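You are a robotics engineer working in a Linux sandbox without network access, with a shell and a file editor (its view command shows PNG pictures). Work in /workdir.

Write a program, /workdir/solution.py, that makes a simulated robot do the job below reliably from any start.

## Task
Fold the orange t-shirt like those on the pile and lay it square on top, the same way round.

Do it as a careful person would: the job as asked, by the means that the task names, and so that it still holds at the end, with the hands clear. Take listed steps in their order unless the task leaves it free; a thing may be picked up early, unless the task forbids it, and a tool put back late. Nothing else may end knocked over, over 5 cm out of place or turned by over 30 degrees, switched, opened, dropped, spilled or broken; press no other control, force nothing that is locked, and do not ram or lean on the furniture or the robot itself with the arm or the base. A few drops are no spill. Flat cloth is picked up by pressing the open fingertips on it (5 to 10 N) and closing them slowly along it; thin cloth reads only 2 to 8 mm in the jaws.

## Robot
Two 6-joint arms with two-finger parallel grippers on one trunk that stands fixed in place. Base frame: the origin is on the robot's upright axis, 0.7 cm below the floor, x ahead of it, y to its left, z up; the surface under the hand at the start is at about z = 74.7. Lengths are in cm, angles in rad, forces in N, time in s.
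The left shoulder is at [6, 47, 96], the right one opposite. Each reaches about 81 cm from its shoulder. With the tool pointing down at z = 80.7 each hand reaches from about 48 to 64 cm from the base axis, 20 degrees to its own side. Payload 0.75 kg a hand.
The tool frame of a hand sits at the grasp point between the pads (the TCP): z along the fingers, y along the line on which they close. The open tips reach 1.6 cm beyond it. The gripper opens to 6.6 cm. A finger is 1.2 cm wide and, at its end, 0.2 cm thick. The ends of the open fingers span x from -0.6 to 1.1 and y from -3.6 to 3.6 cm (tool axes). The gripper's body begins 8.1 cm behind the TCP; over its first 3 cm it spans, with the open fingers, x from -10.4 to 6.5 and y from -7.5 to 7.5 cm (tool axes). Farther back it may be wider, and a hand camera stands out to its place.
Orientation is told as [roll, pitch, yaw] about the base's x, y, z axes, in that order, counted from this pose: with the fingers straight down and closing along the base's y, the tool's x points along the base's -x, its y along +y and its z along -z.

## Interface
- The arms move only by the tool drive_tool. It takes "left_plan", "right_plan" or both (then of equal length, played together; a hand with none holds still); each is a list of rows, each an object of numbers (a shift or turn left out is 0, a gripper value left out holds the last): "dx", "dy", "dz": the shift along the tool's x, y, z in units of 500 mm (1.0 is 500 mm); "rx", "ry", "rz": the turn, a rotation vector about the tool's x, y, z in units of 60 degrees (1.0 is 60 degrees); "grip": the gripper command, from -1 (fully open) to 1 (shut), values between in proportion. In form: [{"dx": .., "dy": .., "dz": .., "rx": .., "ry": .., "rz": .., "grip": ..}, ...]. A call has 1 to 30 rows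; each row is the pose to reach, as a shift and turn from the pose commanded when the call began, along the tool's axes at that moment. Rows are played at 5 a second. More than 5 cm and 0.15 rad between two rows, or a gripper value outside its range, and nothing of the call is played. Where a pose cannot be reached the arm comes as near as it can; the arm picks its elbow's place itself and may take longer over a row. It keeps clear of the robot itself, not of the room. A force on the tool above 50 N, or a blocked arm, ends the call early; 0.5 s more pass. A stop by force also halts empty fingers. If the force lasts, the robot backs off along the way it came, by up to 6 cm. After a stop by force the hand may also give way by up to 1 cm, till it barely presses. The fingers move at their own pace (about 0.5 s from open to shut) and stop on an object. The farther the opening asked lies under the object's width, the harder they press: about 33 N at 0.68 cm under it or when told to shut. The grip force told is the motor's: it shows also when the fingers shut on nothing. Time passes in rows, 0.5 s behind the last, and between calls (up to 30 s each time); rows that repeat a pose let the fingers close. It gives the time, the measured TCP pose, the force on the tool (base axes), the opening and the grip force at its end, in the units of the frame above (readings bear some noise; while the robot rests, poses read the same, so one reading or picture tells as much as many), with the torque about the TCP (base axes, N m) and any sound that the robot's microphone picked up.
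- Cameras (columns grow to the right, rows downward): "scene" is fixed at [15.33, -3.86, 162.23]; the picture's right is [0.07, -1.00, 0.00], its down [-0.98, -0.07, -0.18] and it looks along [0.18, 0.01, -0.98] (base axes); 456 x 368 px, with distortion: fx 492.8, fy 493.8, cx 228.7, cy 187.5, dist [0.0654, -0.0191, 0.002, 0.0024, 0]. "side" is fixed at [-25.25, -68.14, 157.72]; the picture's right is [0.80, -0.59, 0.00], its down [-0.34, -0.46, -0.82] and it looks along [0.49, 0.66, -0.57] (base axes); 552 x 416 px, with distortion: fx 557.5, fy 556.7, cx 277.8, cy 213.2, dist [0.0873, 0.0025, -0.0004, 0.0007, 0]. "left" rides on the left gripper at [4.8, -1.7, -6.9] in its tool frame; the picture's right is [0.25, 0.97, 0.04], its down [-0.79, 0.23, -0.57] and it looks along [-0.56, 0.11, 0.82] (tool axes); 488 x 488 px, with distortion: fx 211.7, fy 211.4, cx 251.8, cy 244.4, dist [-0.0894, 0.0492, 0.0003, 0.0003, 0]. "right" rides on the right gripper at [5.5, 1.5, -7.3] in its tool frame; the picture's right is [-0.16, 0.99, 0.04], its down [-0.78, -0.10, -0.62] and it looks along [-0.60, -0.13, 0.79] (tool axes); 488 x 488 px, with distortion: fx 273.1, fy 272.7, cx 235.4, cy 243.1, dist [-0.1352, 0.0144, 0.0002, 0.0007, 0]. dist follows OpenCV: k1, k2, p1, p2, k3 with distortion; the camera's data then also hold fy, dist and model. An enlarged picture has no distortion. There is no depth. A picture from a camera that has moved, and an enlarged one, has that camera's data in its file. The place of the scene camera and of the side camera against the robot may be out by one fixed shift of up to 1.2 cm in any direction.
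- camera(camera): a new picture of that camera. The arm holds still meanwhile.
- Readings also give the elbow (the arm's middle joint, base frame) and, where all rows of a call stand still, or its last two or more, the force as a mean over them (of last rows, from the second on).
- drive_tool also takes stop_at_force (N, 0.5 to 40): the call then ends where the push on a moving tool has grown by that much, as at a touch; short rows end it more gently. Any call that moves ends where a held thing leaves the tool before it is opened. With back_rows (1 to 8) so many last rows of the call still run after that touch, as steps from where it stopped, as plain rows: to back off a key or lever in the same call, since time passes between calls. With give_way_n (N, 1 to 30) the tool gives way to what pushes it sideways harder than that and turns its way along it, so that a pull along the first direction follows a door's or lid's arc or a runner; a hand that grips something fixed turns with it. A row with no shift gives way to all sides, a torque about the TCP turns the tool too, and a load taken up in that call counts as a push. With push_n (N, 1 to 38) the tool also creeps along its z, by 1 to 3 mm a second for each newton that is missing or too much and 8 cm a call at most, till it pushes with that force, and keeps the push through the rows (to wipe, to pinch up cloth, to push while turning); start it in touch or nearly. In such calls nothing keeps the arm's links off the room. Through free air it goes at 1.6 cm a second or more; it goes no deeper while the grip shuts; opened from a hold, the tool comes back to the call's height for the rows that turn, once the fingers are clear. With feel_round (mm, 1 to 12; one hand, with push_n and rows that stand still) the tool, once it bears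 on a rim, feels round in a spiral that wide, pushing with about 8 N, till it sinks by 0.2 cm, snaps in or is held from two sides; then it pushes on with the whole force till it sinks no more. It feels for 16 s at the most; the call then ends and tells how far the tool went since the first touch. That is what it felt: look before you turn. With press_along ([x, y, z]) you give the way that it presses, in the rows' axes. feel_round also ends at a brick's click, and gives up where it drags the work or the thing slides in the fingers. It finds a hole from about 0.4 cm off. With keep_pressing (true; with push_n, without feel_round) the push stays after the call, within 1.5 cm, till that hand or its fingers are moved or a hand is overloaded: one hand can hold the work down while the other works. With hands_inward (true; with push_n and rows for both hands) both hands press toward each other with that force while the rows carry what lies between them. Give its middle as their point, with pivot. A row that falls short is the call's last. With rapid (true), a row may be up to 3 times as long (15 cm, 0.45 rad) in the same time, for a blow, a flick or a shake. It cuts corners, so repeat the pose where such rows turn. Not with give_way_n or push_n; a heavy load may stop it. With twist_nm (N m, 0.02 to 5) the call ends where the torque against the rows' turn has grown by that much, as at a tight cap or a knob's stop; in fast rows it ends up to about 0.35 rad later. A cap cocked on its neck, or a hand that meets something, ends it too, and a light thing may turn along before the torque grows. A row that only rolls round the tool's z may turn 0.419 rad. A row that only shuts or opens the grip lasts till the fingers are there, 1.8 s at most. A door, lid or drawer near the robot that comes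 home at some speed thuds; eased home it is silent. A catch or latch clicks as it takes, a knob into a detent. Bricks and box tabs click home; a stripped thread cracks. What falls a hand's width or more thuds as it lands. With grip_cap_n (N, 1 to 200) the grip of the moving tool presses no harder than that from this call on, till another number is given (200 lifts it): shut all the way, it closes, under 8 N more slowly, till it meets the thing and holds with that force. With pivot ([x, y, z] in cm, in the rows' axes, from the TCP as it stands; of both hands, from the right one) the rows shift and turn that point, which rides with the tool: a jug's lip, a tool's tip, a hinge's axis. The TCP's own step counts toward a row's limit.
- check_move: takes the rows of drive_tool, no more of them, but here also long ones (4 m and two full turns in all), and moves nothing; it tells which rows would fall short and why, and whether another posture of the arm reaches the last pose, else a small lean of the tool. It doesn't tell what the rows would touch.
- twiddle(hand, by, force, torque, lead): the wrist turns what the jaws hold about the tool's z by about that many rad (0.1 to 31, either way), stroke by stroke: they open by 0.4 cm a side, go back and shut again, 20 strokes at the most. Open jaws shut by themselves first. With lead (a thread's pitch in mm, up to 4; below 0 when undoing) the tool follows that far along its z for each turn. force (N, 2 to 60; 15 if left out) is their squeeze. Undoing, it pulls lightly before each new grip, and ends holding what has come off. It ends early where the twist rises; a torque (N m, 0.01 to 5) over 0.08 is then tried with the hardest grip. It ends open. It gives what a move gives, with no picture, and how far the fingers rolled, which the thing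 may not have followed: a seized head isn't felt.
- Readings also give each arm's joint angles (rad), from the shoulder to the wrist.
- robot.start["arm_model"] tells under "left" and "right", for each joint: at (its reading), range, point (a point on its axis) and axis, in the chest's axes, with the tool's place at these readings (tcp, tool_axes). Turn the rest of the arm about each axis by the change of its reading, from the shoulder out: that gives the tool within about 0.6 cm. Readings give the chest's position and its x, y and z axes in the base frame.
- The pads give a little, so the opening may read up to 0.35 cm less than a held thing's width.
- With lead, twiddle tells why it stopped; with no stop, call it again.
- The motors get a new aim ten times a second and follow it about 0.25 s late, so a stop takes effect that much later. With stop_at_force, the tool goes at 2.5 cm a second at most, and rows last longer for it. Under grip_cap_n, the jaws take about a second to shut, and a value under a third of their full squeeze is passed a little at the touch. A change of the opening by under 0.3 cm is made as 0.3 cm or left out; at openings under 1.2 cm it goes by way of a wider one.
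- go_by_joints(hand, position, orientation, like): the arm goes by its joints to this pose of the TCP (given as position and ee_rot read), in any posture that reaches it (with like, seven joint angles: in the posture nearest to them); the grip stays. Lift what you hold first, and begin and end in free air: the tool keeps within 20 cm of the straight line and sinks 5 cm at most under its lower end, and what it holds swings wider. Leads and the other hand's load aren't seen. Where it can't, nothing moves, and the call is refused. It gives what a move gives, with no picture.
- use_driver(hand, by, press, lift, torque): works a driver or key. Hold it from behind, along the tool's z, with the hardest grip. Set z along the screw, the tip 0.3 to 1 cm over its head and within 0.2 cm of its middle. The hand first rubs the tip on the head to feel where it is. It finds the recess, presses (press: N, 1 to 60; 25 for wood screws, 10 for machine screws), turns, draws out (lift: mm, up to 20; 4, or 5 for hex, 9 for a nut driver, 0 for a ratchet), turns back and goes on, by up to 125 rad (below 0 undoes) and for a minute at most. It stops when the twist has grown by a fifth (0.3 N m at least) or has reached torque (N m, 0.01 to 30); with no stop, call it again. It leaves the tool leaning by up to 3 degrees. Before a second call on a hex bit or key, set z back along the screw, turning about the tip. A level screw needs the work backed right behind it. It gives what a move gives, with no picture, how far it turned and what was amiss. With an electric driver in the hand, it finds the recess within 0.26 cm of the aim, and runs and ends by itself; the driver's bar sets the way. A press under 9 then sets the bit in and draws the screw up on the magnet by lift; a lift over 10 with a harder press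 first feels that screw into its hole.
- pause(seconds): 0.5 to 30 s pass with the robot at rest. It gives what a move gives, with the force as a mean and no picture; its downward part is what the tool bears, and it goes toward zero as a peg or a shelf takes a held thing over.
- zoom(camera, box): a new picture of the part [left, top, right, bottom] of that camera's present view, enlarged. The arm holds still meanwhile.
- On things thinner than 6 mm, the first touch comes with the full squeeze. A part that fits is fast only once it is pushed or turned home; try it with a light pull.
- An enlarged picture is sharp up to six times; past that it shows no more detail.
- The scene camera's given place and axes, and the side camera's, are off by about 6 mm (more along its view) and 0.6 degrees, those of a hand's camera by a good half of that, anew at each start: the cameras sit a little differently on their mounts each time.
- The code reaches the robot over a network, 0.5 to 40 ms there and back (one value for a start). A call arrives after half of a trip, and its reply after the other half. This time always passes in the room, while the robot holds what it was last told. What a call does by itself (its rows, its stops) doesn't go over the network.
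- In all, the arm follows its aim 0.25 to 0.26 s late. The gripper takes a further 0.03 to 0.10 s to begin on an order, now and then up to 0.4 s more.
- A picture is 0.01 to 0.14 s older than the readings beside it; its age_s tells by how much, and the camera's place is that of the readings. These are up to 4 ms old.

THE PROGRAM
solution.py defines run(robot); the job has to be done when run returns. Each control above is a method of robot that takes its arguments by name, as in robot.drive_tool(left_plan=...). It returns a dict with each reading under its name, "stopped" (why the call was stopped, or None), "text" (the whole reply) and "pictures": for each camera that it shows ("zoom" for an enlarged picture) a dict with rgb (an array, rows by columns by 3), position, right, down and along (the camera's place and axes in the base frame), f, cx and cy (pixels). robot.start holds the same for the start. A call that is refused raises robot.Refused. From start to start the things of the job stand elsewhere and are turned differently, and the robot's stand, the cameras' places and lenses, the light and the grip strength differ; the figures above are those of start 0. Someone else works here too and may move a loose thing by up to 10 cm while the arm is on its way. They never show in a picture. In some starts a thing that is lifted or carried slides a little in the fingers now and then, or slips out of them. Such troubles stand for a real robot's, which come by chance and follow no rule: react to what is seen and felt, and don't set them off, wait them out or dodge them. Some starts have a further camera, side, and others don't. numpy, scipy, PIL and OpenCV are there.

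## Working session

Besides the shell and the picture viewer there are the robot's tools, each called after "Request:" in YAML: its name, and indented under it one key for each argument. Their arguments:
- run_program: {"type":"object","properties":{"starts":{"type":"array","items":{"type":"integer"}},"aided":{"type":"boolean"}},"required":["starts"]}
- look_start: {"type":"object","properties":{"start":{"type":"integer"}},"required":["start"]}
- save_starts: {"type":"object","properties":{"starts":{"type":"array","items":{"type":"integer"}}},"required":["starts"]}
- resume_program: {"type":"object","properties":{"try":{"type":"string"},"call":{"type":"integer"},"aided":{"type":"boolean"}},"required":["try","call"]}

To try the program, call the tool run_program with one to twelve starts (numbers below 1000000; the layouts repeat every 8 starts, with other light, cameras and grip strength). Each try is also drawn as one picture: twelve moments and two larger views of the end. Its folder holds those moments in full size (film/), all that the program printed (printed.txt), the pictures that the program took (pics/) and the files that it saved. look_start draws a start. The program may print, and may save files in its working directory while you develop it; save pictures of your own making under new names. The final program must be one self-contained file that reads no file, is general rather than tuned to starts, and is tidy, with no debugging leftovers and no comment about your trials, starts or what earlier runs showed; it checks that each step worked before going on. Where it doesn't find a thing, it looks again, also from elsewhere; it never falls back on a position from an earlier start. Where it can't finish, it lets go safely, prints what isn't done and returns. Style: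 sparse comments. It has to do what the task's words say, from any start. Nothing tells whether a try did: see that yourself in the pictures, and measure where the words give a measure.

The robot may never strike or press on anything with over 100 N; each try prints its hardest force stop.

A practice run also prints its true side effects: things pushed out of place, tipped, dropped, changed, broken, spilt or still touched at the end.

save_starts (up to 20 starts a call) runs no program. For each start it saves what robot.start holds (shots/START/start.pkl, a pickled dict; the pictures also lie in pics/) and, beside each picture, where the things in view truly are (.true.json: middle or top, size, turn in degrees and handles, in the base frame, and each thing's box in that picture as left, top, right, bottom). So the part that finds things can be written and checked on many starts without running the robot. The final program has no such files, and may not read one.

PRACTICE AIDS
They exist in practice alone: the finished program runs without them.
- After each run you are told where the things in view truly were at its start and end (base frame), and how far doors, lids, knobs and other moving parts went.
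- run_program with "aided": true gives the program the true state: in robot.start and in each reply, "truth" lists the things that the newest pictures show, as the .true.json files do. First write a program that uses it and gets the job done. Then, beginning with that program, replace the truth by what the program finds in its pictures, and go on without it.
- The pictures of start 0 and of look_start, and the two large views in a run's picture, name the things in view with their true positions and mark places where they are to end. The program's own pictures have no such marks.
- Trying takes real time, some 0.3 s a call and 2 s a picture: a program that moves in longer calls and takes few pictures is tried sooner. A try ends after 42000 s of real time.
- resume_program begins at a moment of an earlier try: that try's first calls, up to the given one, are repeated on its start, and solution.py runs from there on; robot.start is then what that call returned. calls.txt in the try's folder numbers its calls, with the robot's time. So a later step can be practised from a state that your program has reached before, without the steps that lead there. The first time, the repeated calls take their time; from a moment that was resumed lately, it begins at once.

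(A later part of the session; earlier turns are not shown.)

View /workdir/m.png

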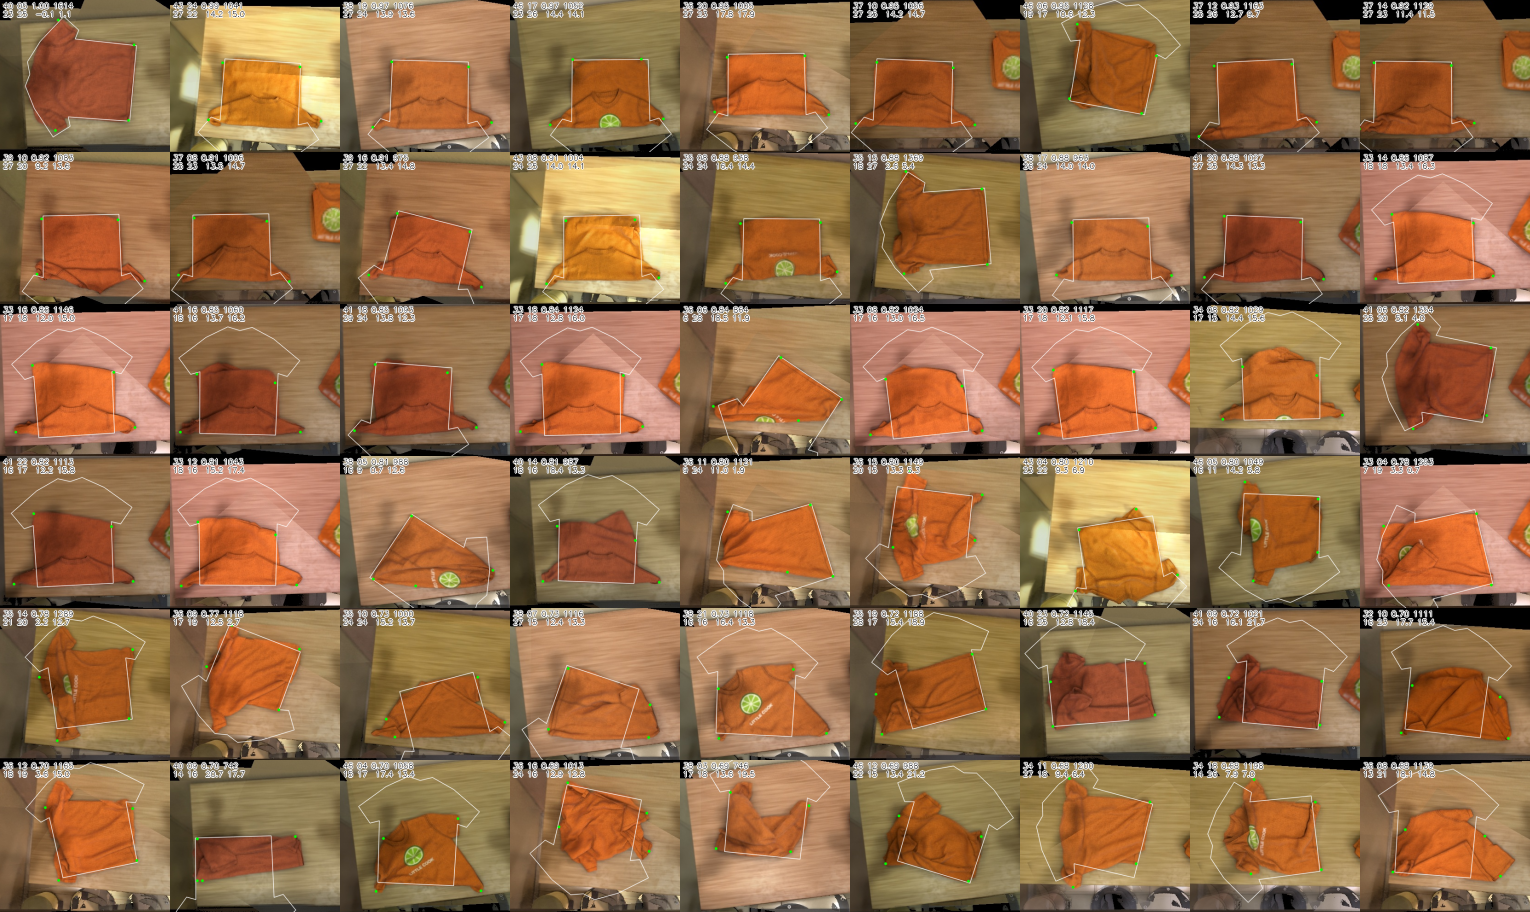

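```bash
cd /workdir/dev; wc -l *.py *.sh; cat motion.py
```

```text
     2 ed.py
    36 exp5.py
    34 exp6.py
    34 exp7.py
   121 fold.py
    25 ik.py
   213 job.py
    18 m2.py
    74 main.py
    83 mock.py
    18 mont.py
   193 motion.py
    26 off.py
    10 raw.py
   186 scene.py
    15 shim.py
   101 shirt.py
     6 snaps.py
   151 stack.py
    11 t_body.py
    33 t_full.py
    11 t_lag.py
    16 t_lay.py
    15 t_mock.py
    23 t_mock7.py
     8 t_pile.py
    18 t_pile2.py
    15 t_side.py
   109 unfold.py
    24 util.py
     1 var.py
   217 vision.py
     2 b6.sh
     5 both.sh
     4 build.sh
     2 summ.sh
  1860 total
import time, pickle  #D
from itertools import permutations

import cv2
import numpy as np
from scipy import ndimage
from scipy.optimize import least_squares
from scipy.spatial.transform import Rotation as Rot

DOWN = np.diag([-1., 1., -1.])
UP = np.array([0., 0., 1.])
OPEN, SHUT = -1., 1.
HAND_LENGTH, ARM_REACH, TIP, JAWS = 20., 59.3, 1.6, 6.6
BODY = np.array([[x, y, z] for x in (-10.4, 6.5) for y in (-7.5, 7.5) for z in (-8.1, -11.1)])
LOG = open('log.txt', 'w'); TRACK = []; T0 = time.time()  #D
def log(*a): print(*a, file=LOG, flush=True)  #D
np.set_printoptions(precision=2, suppress=True, linewidth=200)  #D


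def unit(v):
    v = np.asarray(v, float)
    return v / max(np.linalg.norm(v), 1e-9)


def distance(a, b):
    return np.linalg.norm(np.subtract(a, b), axis=-1)


def heading(v):
    return np.arctan2(v[1], v[0])


def wrap(a, period=2 * np.pi):
    return (a + period / 2) % period - period / 2


def turn(vector):
    return Rot.from_rotvec(vector).as_matrix()


def at(xy, z):
    return np.array([xy[0], xy[1], z], float)


def upright(yaw, tilt=0):
    """The fingers down, closing across the heading yaw, and tilted towards that heading."""
    return turn(yaw * UP) @ turn([0, -tilt, 0]) @ DOWN


def opening(gap):
    return 1 - 2 * gap / JAWS


def between(a, b, step, angle):
    """Evenly spaced rows that lead from row a to row b."""
    spins = {h: Rot.from_matrix(b[h][1] @ a[h][1].T).as_rotvec() for h in a}
    count = int(np.ceil(max(max(1, distance(a[h][0], b[h][0]) / step, np.linalg.norm(spins[h]) / angle) for h in a)))
    return [{h: (a[h][0] + t * (b[h][0] - a[h][0]), turn(t * spins[h]) @ a[h][1], a[h][2] + t * (b[h][2] - a[h][2])) for h in a}
            for t in np.arange(1, count + 1) / count]


class Hand:
    def __init__(self, name, start):
        self.name = name
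        self.side = 1 if name == 'left' else -1
        self.shoulder = np.array(start['chest position']) + start['arm_model'][name]['point'][1]
        self.grip = OPEN
        self.read(start)
        self.pos, self.rot = self.seen_pos, self.seen_rot
        self.adrift = True

    def read(self, reply):
        self.seen_pos = np.array(reply[self.name + '_position'], float)
        self.seen_rot = Rot.from_euler('xyz', reply[self.name + '_ee_rot']).as_matrix() @ DOWN
        self.gap = reply[self.name + '_finger_gap']
        self.force = np.array(reply[self.name + '_contact_force'], float)

    @property
    def yaw(self):
        return heading(self.rot[:, 1]) - np.pi / 2

    @property
    def lag(self):
        return self.pos - self.seen_pos

    @property
    def fingertips(self):
        return self.seen_pos + TIP * self.seen_rot[:, 2]

    def order(self, pos, rot, grip):
        shift = self.rot.T @ (pos - self.pos) / 50
        spin = Rot.from_matrix(self.rot.T @ rot).as_rotvec() / (np.pi / 3)
        return dict(zip(('dx', 'dy', 'dz', 'rx', 'ry', 'rz', 'grip'), map(float, [*shift, *spin, np.clip(grip, OPEN, SHUT)])))

    def outward(self, pos):
        return heading(np.asarray(pos)[:2] - self.shoulder[:2])

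    def stretch(self, pos, rot):
        """Distance of the wrist from the shoulder; more where the shoulder or the wrist would bend too far."""
        wrist = pos - HAND_LENGTH * rot[..., 2] - self.shoulder
        length, flat = np.linalg.norm(wrist, axis=-1), np.linalg.norm(wrist[..., :2], axis=-1)
        rise, elbow = np.arcsin(wrist[..., 2] / length), np.arccos(np.minimum(length / 60, 1))
        lean = np.sum(wrist[..., :2] * rot[..., :2, 2], axis=-1) / flat
        bend = np.arccos(np.clip(lean * np.cos(rise - elbow) + rot[..., 2, 2] * np.sin(rise - elbow), -1, 1))
        return np.maximum(length, ARM_REACH + 10 * np.maximum(.13 - rise - elbow, bend - 2.12))

    def reaching(self, pos, rot, slack=0):
        """rot, leaned away from the shoulder as far as is needed to reach pos."""
        if self.stretch(pos, rot) <= ARM_REACH + slack:
            return rot
        a = self.outward(pos)
        options = Rot.from_rotvec(np.outer(np.arange(0, 2, .02), [np.sin(a), -np.cos(a), 0])).as_matrix() @ rot
        return options[np.argmin(np.maximum(self.stretch(pos, options), ARM_REACH))]

    def first_to_reach(self, spot, rots):
        return next((rot for rot in rots if self.stretch(spot - TIP * rot[:, 2], rot) <= ARM_REACH - .5), None)

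    def pinching(self, spot, closing):
        """Orientation that sets both fingertips on spot, closing along that heading as nearly as reach allows."""
        out = self.outward(spot)
        off = wrap(closing + np.pi / 2 - out, np.pi)
        return self.first_to_reach(spot, (upright(out + share * off, tilt) for share in (1, .8, .6, .4, .2, 0)
                                          for tilt in np.arange(0, .4 if share > .5 else .66, .02)))

    def spare(self, xy):
        """How far xy lies inside the ring on the table where this hand can pinch."""
        return np.minimum(70 - distance(xy, self.shoulder[:2]), np.asarray(xy)[..., 0] - 25)


class Rig:
    def __init__(self, robot):
        self.robot = robot
        self.hands = self.left, self.right = Hand('left', robot.start), Hand('right', robot.start)
        self.last = robot.start
        self.floor = -np.inf

    def note(self, reply):
        self.last = reply
        for hand in self.hands:
            hand.read(reply)

    def clear_of_table(self, pos, rot, grip):
        half = JAWS * (1 - grip) / 4 + .3
        tips = np.array([[0, half, TIP], [0, -half, TIP]])
        lowest = pos[2] + min((tips @ rot[2]).min(), (BODY @ rot[2]).min() - 1.5)
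        return pos + max(0, self.floor - lowest) * UP, rot, grip

    def play(self, rows, **options):
        """Drive through rows that give (pos, rot, grip) for each hand; False if the robot stopped on the way."""
        for first in range(0, len(rows), 30):
            part = rows[first:first + 30]
            plans = {hand.name + '_plan': [hand.order(*row[hand]) for row in part] for hand in part[0]}
            t = time.time()  #D
            self.note(self.robot.drive_tool(**plans, **options))
            stopped = self.last['stopped'] or 'out of reach' in self.last['text']
            for hand, end in part[-1].items():
                hand.pos, hand.rot, hand.grip = end
                if stopped:
                    hand.pos, hand.rot, hand.adrift = hand.seen_pos, hand.seen_rot, True
                log('  %s t%.1f (%.0fs) cmd %s err %s F %s gap %.2f %s' % (hand.name[0], self.last['clock'], time.time() - t, hand.pos.round(1), -hand.lag.round(1), hand.force, hand.gap, options or ''))  #D
            TRACK.extend((h.name, [r[h] for r in part], self.last.get(h.name + '_joint angles'), h.seen_pos, h.seen_rot, h.force, dict(options), stopped) for h in part[0])  #D
            extra = [l for l in self.last['text'].split('\n') if l and not l.startswith(('left_', 'right_', 'clock', 'chest', 'left joints', 'right joints')) and 'stops so far' not in l]  #D
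            if extra or self.last['stopped']: log('  !', self.last['stopped'], extra)  #D
            if stopped:
                return False
        return True

    def move(self, routes, step=4.4, rest=0, **options):
        """routes: for each hand a list of (pos, rot[, grip]), None for as before; legs of both hands run in step."""
        rows = [{hand: (hand.pos, hand.rot, hand.grip) for hand in routes}]
        for leg in zip(*routes.values()):
            goals = {}
            for hand, goal in zip(routes, leg):
                pos, rot, grip = (old if new is None else np.asarray(new, float) for old, new in zip(rows[-1][hand], (*goal, None)))
                goals[hand] = pos, hand.reaching(pos, rot), grip
            for row in between(rows[-1], goals, step, .135):
                row = {h: self.clear_of_table(pos, h.reaching(pos, rot, .3), grip) for h, (pos, rot, grip) in row.items()}
                rows += between(rows[-1], row, 4.9, .148)
        return self.play(rows[1:] + rows[-1:] * rest, **options)

    def steer(self, goals, rounds=2, **options):
        """Bring hands to (pos, rot), making up for the give of the joints."""
        for _ in range(rounds):
            self.move({h: [(pos + h.lag, rot)] for h, (pos, rot) in goals.items()}, **options)
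            if all(distance(h.seen_pos, pos) < .4 for h, (pos, _) in goals.items()):
                break

    def settle(self, hand):
        """Make the commanded pose known again after a stop or a push."""
        if hand.adrift:
            angles = Rot.from_matrix(hand.rot @ DOWN.T).as_euler('xyz')
            self.note(self.robot.go_by_joints(hand=hand.name, position=hand.pos.tolist(), orientation=angles.tolist()))
            hand.adrift = False
```

```bash
cd /workdir/dev; cat vision.py scene.py
```

```text
SCALE = 5
X_MAX, X_MIN, Y_MAX, Y_MIN = 88, 12, 64, -72
GRID = np.stack(np.meshgrid(X_MAX - np.arange((X_MAX - X_MIN) * SCALE) / SCALE,
                            Y_MAX - np.arange((Y_MAX - Y_MIN) * SCALE) / SCALE, indexing='ij'), -1).astype('f4')


def to_world(pixels):
    return np.array([X_MAX, Y_MAX]) - np.asarray(pixels, float)[..., ::-1] / SCALE


def to_pixels(xy):
    return ((np.array([X_MAX, Y_MAX]) - np.asarray(xy, float)) * SCALE)[..., ::-1]


def sample(image, xy):
    p = to_pixels(xy)
    return ndimage.map_coordinates(image, [np.atleast_1d(p[..., 1]), np.atleast_1d(p[..., 0])], order=1, mode='nearest')


def disc(radius):
    size = 2 * int(round(radius * SCALE)) + 1
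    return cv2.getStructuringElement(cv2.MORPH_ELLIPSE, (size, size))


def morph(mask, operation, radius):
    return cv2.morphologyEx(mask.astype('u1'), operation, disc(radius)) > 0


def blur(image, cm):
    return cv2.GaussianBlur(image.astype('f4'), (0, 0), cm * SCALE)


def polygon(points):
    image = np.zeros(GRID.shape[:2], 'u1')
    cv2.fillPoly(image, [np.round(to_pixels(points) * 16).astype('i4')], 1, shift=4)
    return image > 0


def blobs(mask, least):
    labels, count = ndimage.label(mask)
    sizes = np.bincount(labels.ravel(), minlength=count + 1)
    return [labels == i for i in np.argsort(-sizes) if i and sizes[i] >= least * SCALE ** 2]


def area(mask):
    return mask.sum() / SCALE ** 2


def outline(mask):
    contour = max(cv2.findContours(mask.astype('u1'), cv2.RETR_EXTERNAL, cv2.CHAIN_APPROX_NONE)[0], key=len)
    return to_world(contour[:, 0])


class View:
    """Enlarged pictures from one camera place, with the correction of that place."""

    def __init__(self, tiles, tool=None):
        self.tiles, self.tool = tiles, tool
        self.origin = np.array(tiles[0]['position'], float)
        self.pivot = self.origin if tool is None else tool[0]
        self.spread = np.repeat([.012, .9] if tool is None else [.07, .4], 3)
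        self.error = np.zeros(6)

    def place(self, error=None):
        error = self.error if error is None else error
        spin = turn(error[:3])
        return self.pivot + spin @ (self.origin - self.pivot) + error[3:], spin

    def ground(self, rays, z, error=None):
        centre, spin = self.place(error)
        rays = rays @ spin.T
        return centre[:2] + rays[:, :2] * (z - centre[2]) / rays[:, 2:]

    def rays(self, xy, z, error=None):
        centre, spin = self.place(error)
        return (np.column_stack([xy, np.full(len(xy), z)]) - centre) @ spin

    def flat(self, z):
        """The picture laid onto the level z, and where it shows that level."""
        rays = self.rays(GRID.reshape(-1, 2), z).astype('f4')
        free = np.ones(len(rays), bool)
        if self.tool is not None:
            pos, rot = self.tool
            fingers = np.cross(rot[:, 1], pos + rot @ [1.5, 0, TIP + .2] - self.origin)
            free = rays @ fingers * (rot[:, 0] @ fingers) > 0
        total, weight = np.zeros((*GRID.shape[:2], 3), 'f4'), np.zeros(GRID.shape[:2], 'f4')
        for tile in self.tiles:
            depth = np.maximum(rays @ np.float32(tile['along']), 1e-3)
            u = (rays @ np.float32(tile['right']) / depth * tile['f'] + tile['cx']).reshape(weight.shape).astype('f4')
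            v = (rays @ np.float32(tile['down']) / depth * tile['f'] + tile['cy']).reshape(weight.shape).astype('f4')
            rows, columns = tile['rgb'].shape[:2]
            inside = np.clip(np.minimum(np.minimum(u, columns - 1 - u), np.minimum(v, rows - 1 - v)) - 1, 0, 30)
            rgb = cv2.remap(cv2.GaussianBlur(tile['rgb'], (0, 0), .6), u, v, cv2.INTER_LINEAR).astype('f4')
            inside *= free.reshape(weight.shape) & (rgb.max(2) > 2)
            shared = (inside > 0) & (weight > 0)
            if shared.sum() > 200:
                rgb *= total[shared].sum(0) / (rgb[shared] * weight[shared, None]).sum(0)
            total += rgb * inside[..., None]
            weight += inside
        return total / np.maximum(weight, 1e-6)[..., None], weight > 0

    def find_grain(self, z):
        rgb, seen = self.flat(z)
        seen = seen & (rgb.max(2) > 40)
        red = chroma(rgb)[..., 0]
        bare = morph(seen & (abs(red - np.median(red[seen])) < .17), cv2.MORPH_ERODE, .8)

        def mean(image, cm):
            return blur(image * bare, cm) / (blur(bare, cm) + 1e-4)
        grey = np.log(rgb.mean(2) + 4)
        grain = (mean(grey, .16) - mean(grey, .8)) * bare
        self.grain, self.bare, self.rgb = grain / np.sqrt(mean(grain ** 2, 2.4) + 1e-5), bare, rgb

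    def classify(self, z, table):
        """Which parts of the level z show cloth, the print's green, or bare table."""
        self.rgb, seen = self.flat(z)
        self.seen = seen = morph(seen, cv2.MORPH_ERODE, .4)
        tint, light = chroma(self.rgb), self.rgb.max(2)
        sample = seen & table & (light > 40)
        if area(sample) < 50:
            self.cloth = self.green = self.print = self.clear = sample & False
            return
        wood = sample & (tint[..., 0] < np.percentile(tint[sample, 0], 25) + .12)
        self.green = seen & (tint[..., 0] < min(np.median(tint[wood, 0]) - .17, .02)) & (tint[..., 1] > .2) & (light > 40)
        tint -= np.median(tint[wood], 0)
        red = sample & (tint[..., 0] > .25)
        orange = np.median(tint[red], 0) if area(red) > 30 else np.array([.4, .4])
        weights = orange * [1, .25]
        share = tint @ (weights / (weights @ orange))
        cloth = morph(seen & (share > .55) & (tint[..., 0] > .12), cv2.MORPH_OPEN, .2)
        self.green = morph(morph(self.green, cv2.MORPH_CLOSE, .6), cv2.MORPH_OPEN, .4) & morph(cloth, cv2.MORPH_DILATE, 5)
        self.cloth = ndimage.binary_fill_holes(morph(cloth | self.green, cv2.MORPH_CLOSE, .3))
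        self.print = morph(self.cloth & ~cloth, cv2.MORPH_OPEN, 1)
        self.clear = seen & ~self.cloth & (abs(share) < .55) & (light > .35 * np.median(light[wood]))

    def features(self):
        image = np.clip(128 + 45 * self.grain, 0, 255).astype('u1')
        points, looks = cv2.SIFT_create(contrastThreshold=.02, edgeThreshold=30).detectAndCompute(image, self.bare.astype('u1'))
        return to_world(np.reshape([p.pt for p in points], (-1, 2)) - .25), looks


def match_features(a, b):
    """Rough pairs of table points, found however far the views are off."""
    (spots_a, looks_a), (spots_b, looks_b) = a, b
    if min(len(spots_a), len(spots_b)) < 10:
        return np.zeros((0, 2, 2))
    pairs = np.reshape([(spots_a[m.queryIdx], spots_b[m.trainIdx]) for m, n in cv2.BFMatcher().knnMatch(looks_a, looks_b, k=2)
                        if m.distance < .85 * n.distance], (-1, 2, 2))
    pairs = pairs[np.linalg.norm(pairs[:, 0] - pairs[:, 1], axis=1) < 16]
    if len(pairs) < 12:
        return pairs[:0]
    good = cv2.findHomography(pairs[:, 0], pairs[:, 1], cv2.RANSAC, .45)[1]
    return pairs[good[:, 0] > 0] if good is not None and good.sum() >= 12 else pairs[:0]


def match_patches(a, b, reach):
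    """Exact pairs of table points in two views that agree to within reach."""
    h, w, r = 12, 20, int(reach * SCALE)
    shared = cv2.blur((a.bare & b.bare).astype('f4'), (2 * w + 1, 2 * h + 1))
    pairs = []
    for row in range(h + r, shared.shape[0] - h - r, 16):
        for column in range(w + r, shared.shape[1] - w - r, 24):
            if shared[row, column] < .9:
                continue
            score = cv2.matchTemplate(b.grain[row - h - r:row + h + r + 1, column - w - r:column + w + r + 1],
                                      a.grain[row - h:row + h + 1, column - w:column + w + 1], cv2.TM_CCOEFF_NORMED)
            _, best, _, (u, v) = cv2.minMaxLoc(score)
            if best < .65 or not (0 < u < 2 * r and 0 < v < 2 * r):
                continue
            n = score[v - 1:v + 2, u - 1:u + 2]
            mixed = (n[2, 2] + n[0, 0] - n[0, 2] - n[2, 0]) / 4
            bend = np.array([[n[1, 0] + n[1, 2] - 2 * best, mixed], [mixed, n[0, 1] + n[2, 1] - 2 * best]])
            if np.linalg.det(bend) > 1e-5:
                fine = np.linalg.solve(bend, [(n[1, 0] - n[1, 2]) / 2, (n[0, 1] - n[2, 1]) / 2])
                pairs.append(to_world([[column, row], np.array([column + u - r, row + v - r]) + fine]))
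    return np.reshape(pairs, (-1, 2, 2))


def adjust(free, links, z, z_spread, noise):
    """Correct the free views' places and the table's height so that paired points coincide."""
    links = [(a, b, a.rays(pairs[:, 0], z), b.rays(pairs[:, 1], z)) for a, b, pairs in links if len(pairs) >= 3]
    if not links:
        return z

    def residuals(x):
        errors = {v: x[6 * i:6 * i + 6] for i, v in enumerate(free)}
        gaps = []
        for a, b, rays_a, rays_b in links:
            rays = b.rays(a.ground(rays_a, x[-1], errors.get(a)), x[-1], errors.get(b))
            gaps.append((rays * rays_b[:, 2:] / rays[:, 2:] - rays_b)[:, :2])
        gaps = np.concatenate(gaps) / [noise, 3 * noise]
        gaps /= np.sqrt(1 + soft * np.sum(gaps ** 2, axis=1, keepdims=True) ** power)
        return np.concatenate([gaps.ravel(), *[errors[v] / v.spread for v in free], [(x[-1] - z) / z_spread]])
    x = np.concatenate([*[v.error for v in free], [z]])
    for soft, power in ((1, .5), (.25, .9)):
        x = least_squares(residuals, x, x_scale='jac', max_nfev=20, ftol=1e-4).x
    for i, v in enumerate(free):
        v.error = x[6 * i:6 * i + 6]
    return x[-1]


def register(free, known, z, z_spread, rough=True):
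    """Bring views into line with each other and with known ones; gives the table's height and the matched points."""
    couples = [(a, b) for i, a in enumerate(free) for b in known + free[:i]]
    for view in free:
        view.find_grain(z)
    if rough:
        found = {view: view.features() for view in known + free}
        adjust(free, [(a, b, match_features(found[a], found[b])) for a, b in couples], z, z_spread, .2)
    for reach, noise in ((2.5, .1), (1.2, .05)):
        for view in free:
            view.find_grain(z)
        links = [(a, b, match_patches(a, b, reach)) for a, b in couples]
        z = adjust(free, links, z, z_spread, noise)
    for view in free:
        view.find_grain(z)
    return z, links
PRINT_OFFSET = 3.6


def chroma(rgb):
    logs = np.log(blur(rgb, .15) + 4)
    return logs[..., :2] - logs[..., 1:]


def frame(angle):
    return np.array([[np.cos(angle), np.sin(angle)], [-np.sin(angle), np.cos(angle)]])


def middle(mask):
    return GRID[mask].mean(0).astype(float)


def hull(points):
    return cv2.convexHull(np.float32(points))[:, 0].astype(float)


def depth_inside(corners, points):
    """How far points lie inside a convex polygon (negative: outside)."""
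    edges = np.roll(corners, -1, 0) - corners
    normals = edges[:, ::-1] * [-1, 1] / np.linalg.norm(edges, axis=1, keepdims=True)
    normals *= np.sign(np.sum(normals * (corners.mean(0) - corners), axis=1, keepdims=True))
    return (np.asarray(points) @ normals.T - np.sum(normals * corners, axis=1)).min(-1)


def find_table(views, spots):
    """Corners of the table: its grain is alike in all views only as far as its top goes."""
    agree, weight = np.zeros((2, *GRID.shape[:2]), 'f4')
    for i, a in enumerate(views):
        for b in views[:i]:
            agree += a.grain * b.grain
            weight += (a.grain ** 2 + b.grain ** 2) / 2 * (a.bare & b.bare)
    inner = polygon(hull(spots))
    slopes = np.concatenate([np.stack(np.gradient(v.grain), -1)[inner & v.bare] for v in views])
    axes = frame(wrap(heading(np.linalg.eigh(slopes.T @ slopes)[1][:, 1]), np.pi / 2))
    local, held = GRID @ axes.T, spots @ axes.T
    low, high = np.percentile(held, [8, 92], axis=0)
    steps = sum(np.linalg.norm(np.gradient(blur(np.log(v.rgb + 4), .3), axis=(0, 1)), axis=(0, 3)) * morph(v.rgb.max(2) > 0, cv2.MORPH_ERODE, 1.2)
                for v in views)
    limits = np.zeros((2, 2))
    for k in (0, 1):
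        band = (local[..., 1 - k] > low[1 - k]) & (local[..., 1 - k] < high[1 - k])
        for j, (sign, begin) in enumerate(((-1, low[k]), (1, high[k]))):
            bins = np.floor(2 * sign * (local[..., k] - begin)).astype(int) + 8
            use = band & (bins >= 0)
            a, w, step = (np.convolve(np.bincount(bins[use], v[use], 400), np.ones(3), 'same') for v in (agree, weight, steps))
            end = 8 + np.argmax(((a < .3 * w) | (w < 20))[8:])
            limits[j, k] = begin + sign * (end - 15.5 + np.argmax(step[end - 8:end + 8])) / 2
    return np.array([[limits[i, 0], limits[j, 1]] for i, j in ((0, 0), (1, 0), (1, 1), (0, 1))]) @ axes


class Block:
    """A stack of folded cloth as an upright box; angle is the heading of its collar end."""

    def __init__(self, centre, angle, length, width, height, guessed=False):
        self.centre, self.angle = np.array(centre, float), angle
        self.length, self.width, self.height = length, width, height
        self.axes, self.guessed = frame(angle), guessed

    def moved(self, pose, guessed=True):
        return Block(pose.origin, pose.angle, self.length, self.width, self.height, guessed)

    def corners(self, margin=0):
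        half = np.array([self.length, self.width]) / 2 + margin
        return self.centre + np.array([[1, 1], [-1, 1], [-1, -1], [1, -1]]) * half @ self.axes

    def shadow(self, view, z, margin=0):
        """The part of the table that the block hides from a view."""
        eye, corners = view.place()[0], self.corners(margin)
        return hull([*corners, *(eye[:2] + (corners - eye[:2]) * (eye[2] - z) / (eye[2] - z - self.height - margin))])


def rim(view, mask):
    """Points where mask borders on bare table in a view."""
    edge = morph(mask, cv2.MORPH_DILATE, .2) & ~mask
    return GRID[edge & view.clear][::2].astype(float)


def fit_block(views, z, guess, spread, reach=3.5):
    """The block whose outline suits all views best, and the share of the outline that lies on it."""
    start = np.array([*guess.centre, guess.angle, guess.length, guess.width, guess.height])
    x = start
    for reach, noise in ((reach, 1.), (2., .3)):
        rims = []
        for view in views:
            points = rim(view, view.cloth)
            points = points[depth_inside(Block(x[:2], *x[2:]).shadow(view, z), points) > -reach]
            rims.append(points[depth_inside(hull([*points, x[:2]]), points) < 3 * noise] if len(points) > 10 else points)

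        def gaps(x):
            block = Block(x[:2], *x[2:])
            return np.concatenate([depth_inside(block.shadow(v, z), points) + .1 for v, points in zip(views, rims)])

        def residuals(x):
            g = gaps(x) / noise
            return np.concatenate([.3 * g / (1 + g ** 2) ** .4, (x - start) / spread])
        x = least_squares(residuals, x, diff_step=1e-3, x_scale=[1, 1, .1, 1, 1, 1], max_nfev=25).x
    g = gaps(x)
    return Block(x[:2], *x[2:]), np.sum(abs(g) < .7) / (len(g) + 20)


def limes(view, z, height):
    """Middles and radii of the whole, round green prints that a view shows, taken to lie at height."""
    eye, found = view.place()[0], []
    shrink = (eye[2] - z - height) / (eye[2] - z)
    for blob in blobs(view.print, 35):
        centre, radius = cv2.minEnclosingCircle(np.float32(outline(blob)))
        if area(blob) > .72 * np.pi * radius ** 2 and view.cloth[morph(blob, cv2.MORPH_DILATE, .4)].all():
            found.append((eye[:2] + (middle(blob) - eye[:2]) * shrink, np.sqrt(area(blob) / np.pi) * shrink))
    return found


def find_block(views, z, like, near=None):
    """A folded shirt of about the size `like`, found by its print; None if no view shows one."""
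    inside = np.any([v.cloth for v in views], 0) & ~np.any([v.clear for v in views], 0)
    spots, best = [], (None, .4)
    for lime, radius in (found for view in views for found in limes(view, z, like.height)):
        if any(distance(lime, s) < 3 for s in spots) or (near is not None and distance(lime, near) > 18):
            continue
        spots.append(lime)

        def placed(angle):
            return Block(lime + PRINT_OFFSET * frame(angle)[0], angle, like.length, like.width, like.height)

        def cover(block):
            return 2 * inside[polygon(block.corners())].mean() - inside[polygon(block.corners(2))].mean()
        block = fit_block(views, z, max(map(placed, np.arange(0, 2 * np.pi, .1)), key=cover), [5, 5, .5, 2, 2, 1])[0]
        angle = block.angle + np.pi / 2 * np.round(wrap(heading(block.centre - lime) - block.angle) / (np.pi / 2))
        guess = Block(block.centre, wrap(angle), like.length, like.width, like.height)
        block, quality = fit_block(views, z, guess, [5, 5, .5, 1, 1, .5])
        if quality > best[1]:
            best = block, quality
    return best[0]


def follow_block(views, z, pile):
    """Where the pile stands with the shirt on it, given about where it should."""
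    inside = np.any([v.cloth for v in views], 0) & ~np.any([v.clear for v in views], 0) & polygon(pile.corners(10))
    guesses = [Block(centre, pile.angle + spin, pile.length, pile.width, pile.height + 2.5)
               for centre in (pile.centre, middle(inside | polygon(pile.corners(-9)))) for spin in (0, -.4, .4)]
    block, quality = max((fit_block(views, z, guess, [5, 5, .5, .5, .5, .7]) for guess in guesses), key=lambda fit: fit[1])
    log('follow', quality, block.length, block.width, block.height)  #D
    return pile.moved(Pose(*block.centre, block.angle), False) if quality > .3 else None


class Sight:
    """What one round of views shows of the shirt."""

    def __init__(self, views, z, table, pile=None):
        self.views = views
        free = [v.seen & ~polygon(pile.shadow(v, z, .8)) if pile else v.seen for v in views]
        cloth = np.any([v.cloth & f for v, f in zip(views, free)], 0) & ~np.any([v.clear for v in views], 0)
        cloth &= morph(table, cv2.MORPH_DILATE, 5)
        parts = [b for b in blobs(morph(morph(cloth, cv2.MORPH_OPEN, .3), cv2.MORPH_CLOSE, 1), 15) if area(b & table) > 15]
        self.mask = ndimage.binary_fill_holes(parts[0]) if parts else cloth & False
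        self.face_up = max(area((v.green | v.print) & f & self.mask) for v, f in zip(views, free)) > 15
        self.area = area(self.mask)
        self.depth = blur(ndimage.distance_transform_edt(self.mask) - ndimage.distance_transform_edt(~self.mask), .3) / SCALE

    def inward(self, xy, radius=3):
        """Direction into the cloth at a point of its outline."""
        return unit(middle((distance(GRID, xy) < radius) & self.mask) - xy)

    def tips(self):
        """Corners of the outline, the sharpest first."""
        points = outline(self.mask)
        filled = sample(cv2.filter2D(self.mask.astype('f4'), -1, disc(3) / disc(3).sum()), points)
        rank = np.argsort(np.argsort(filled))
        peaks = np.flatnonzero(rank == ndimage.minimum_filter1d(rank, 6 * SCALE, mode='wrap'))
        return points[peaks[np.argsort(rank[peaks])][:13]]

    def edge(self, start, way):
        """The last point of the cloth on a ray that starts inside it."""
        points = start + np.outer(np.arange(0, 40, .1), way)
        return points[np.argmax(sample(self.depth, points) < 0)]

    def sides_at(self, pose, places):
        """For each place along the shirt, how far the cloth goes across: to the near side and to the far side."""
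        return np.array([[pose.local(self.edge(pose.world([a, 0]), s * pose.axes[1]))[1] for s in (1, -1)] for a in places])

    def ends_at(self, pose, places, start):
        """For each place across the shirt, how far the cloth goes along: to the collar's end and to the other."""
        return np.array([[pose.local(self.edge(pose.world([start, c]), s * pose.axes[0]))[0] for s in (1, -1)] for c in places])
```

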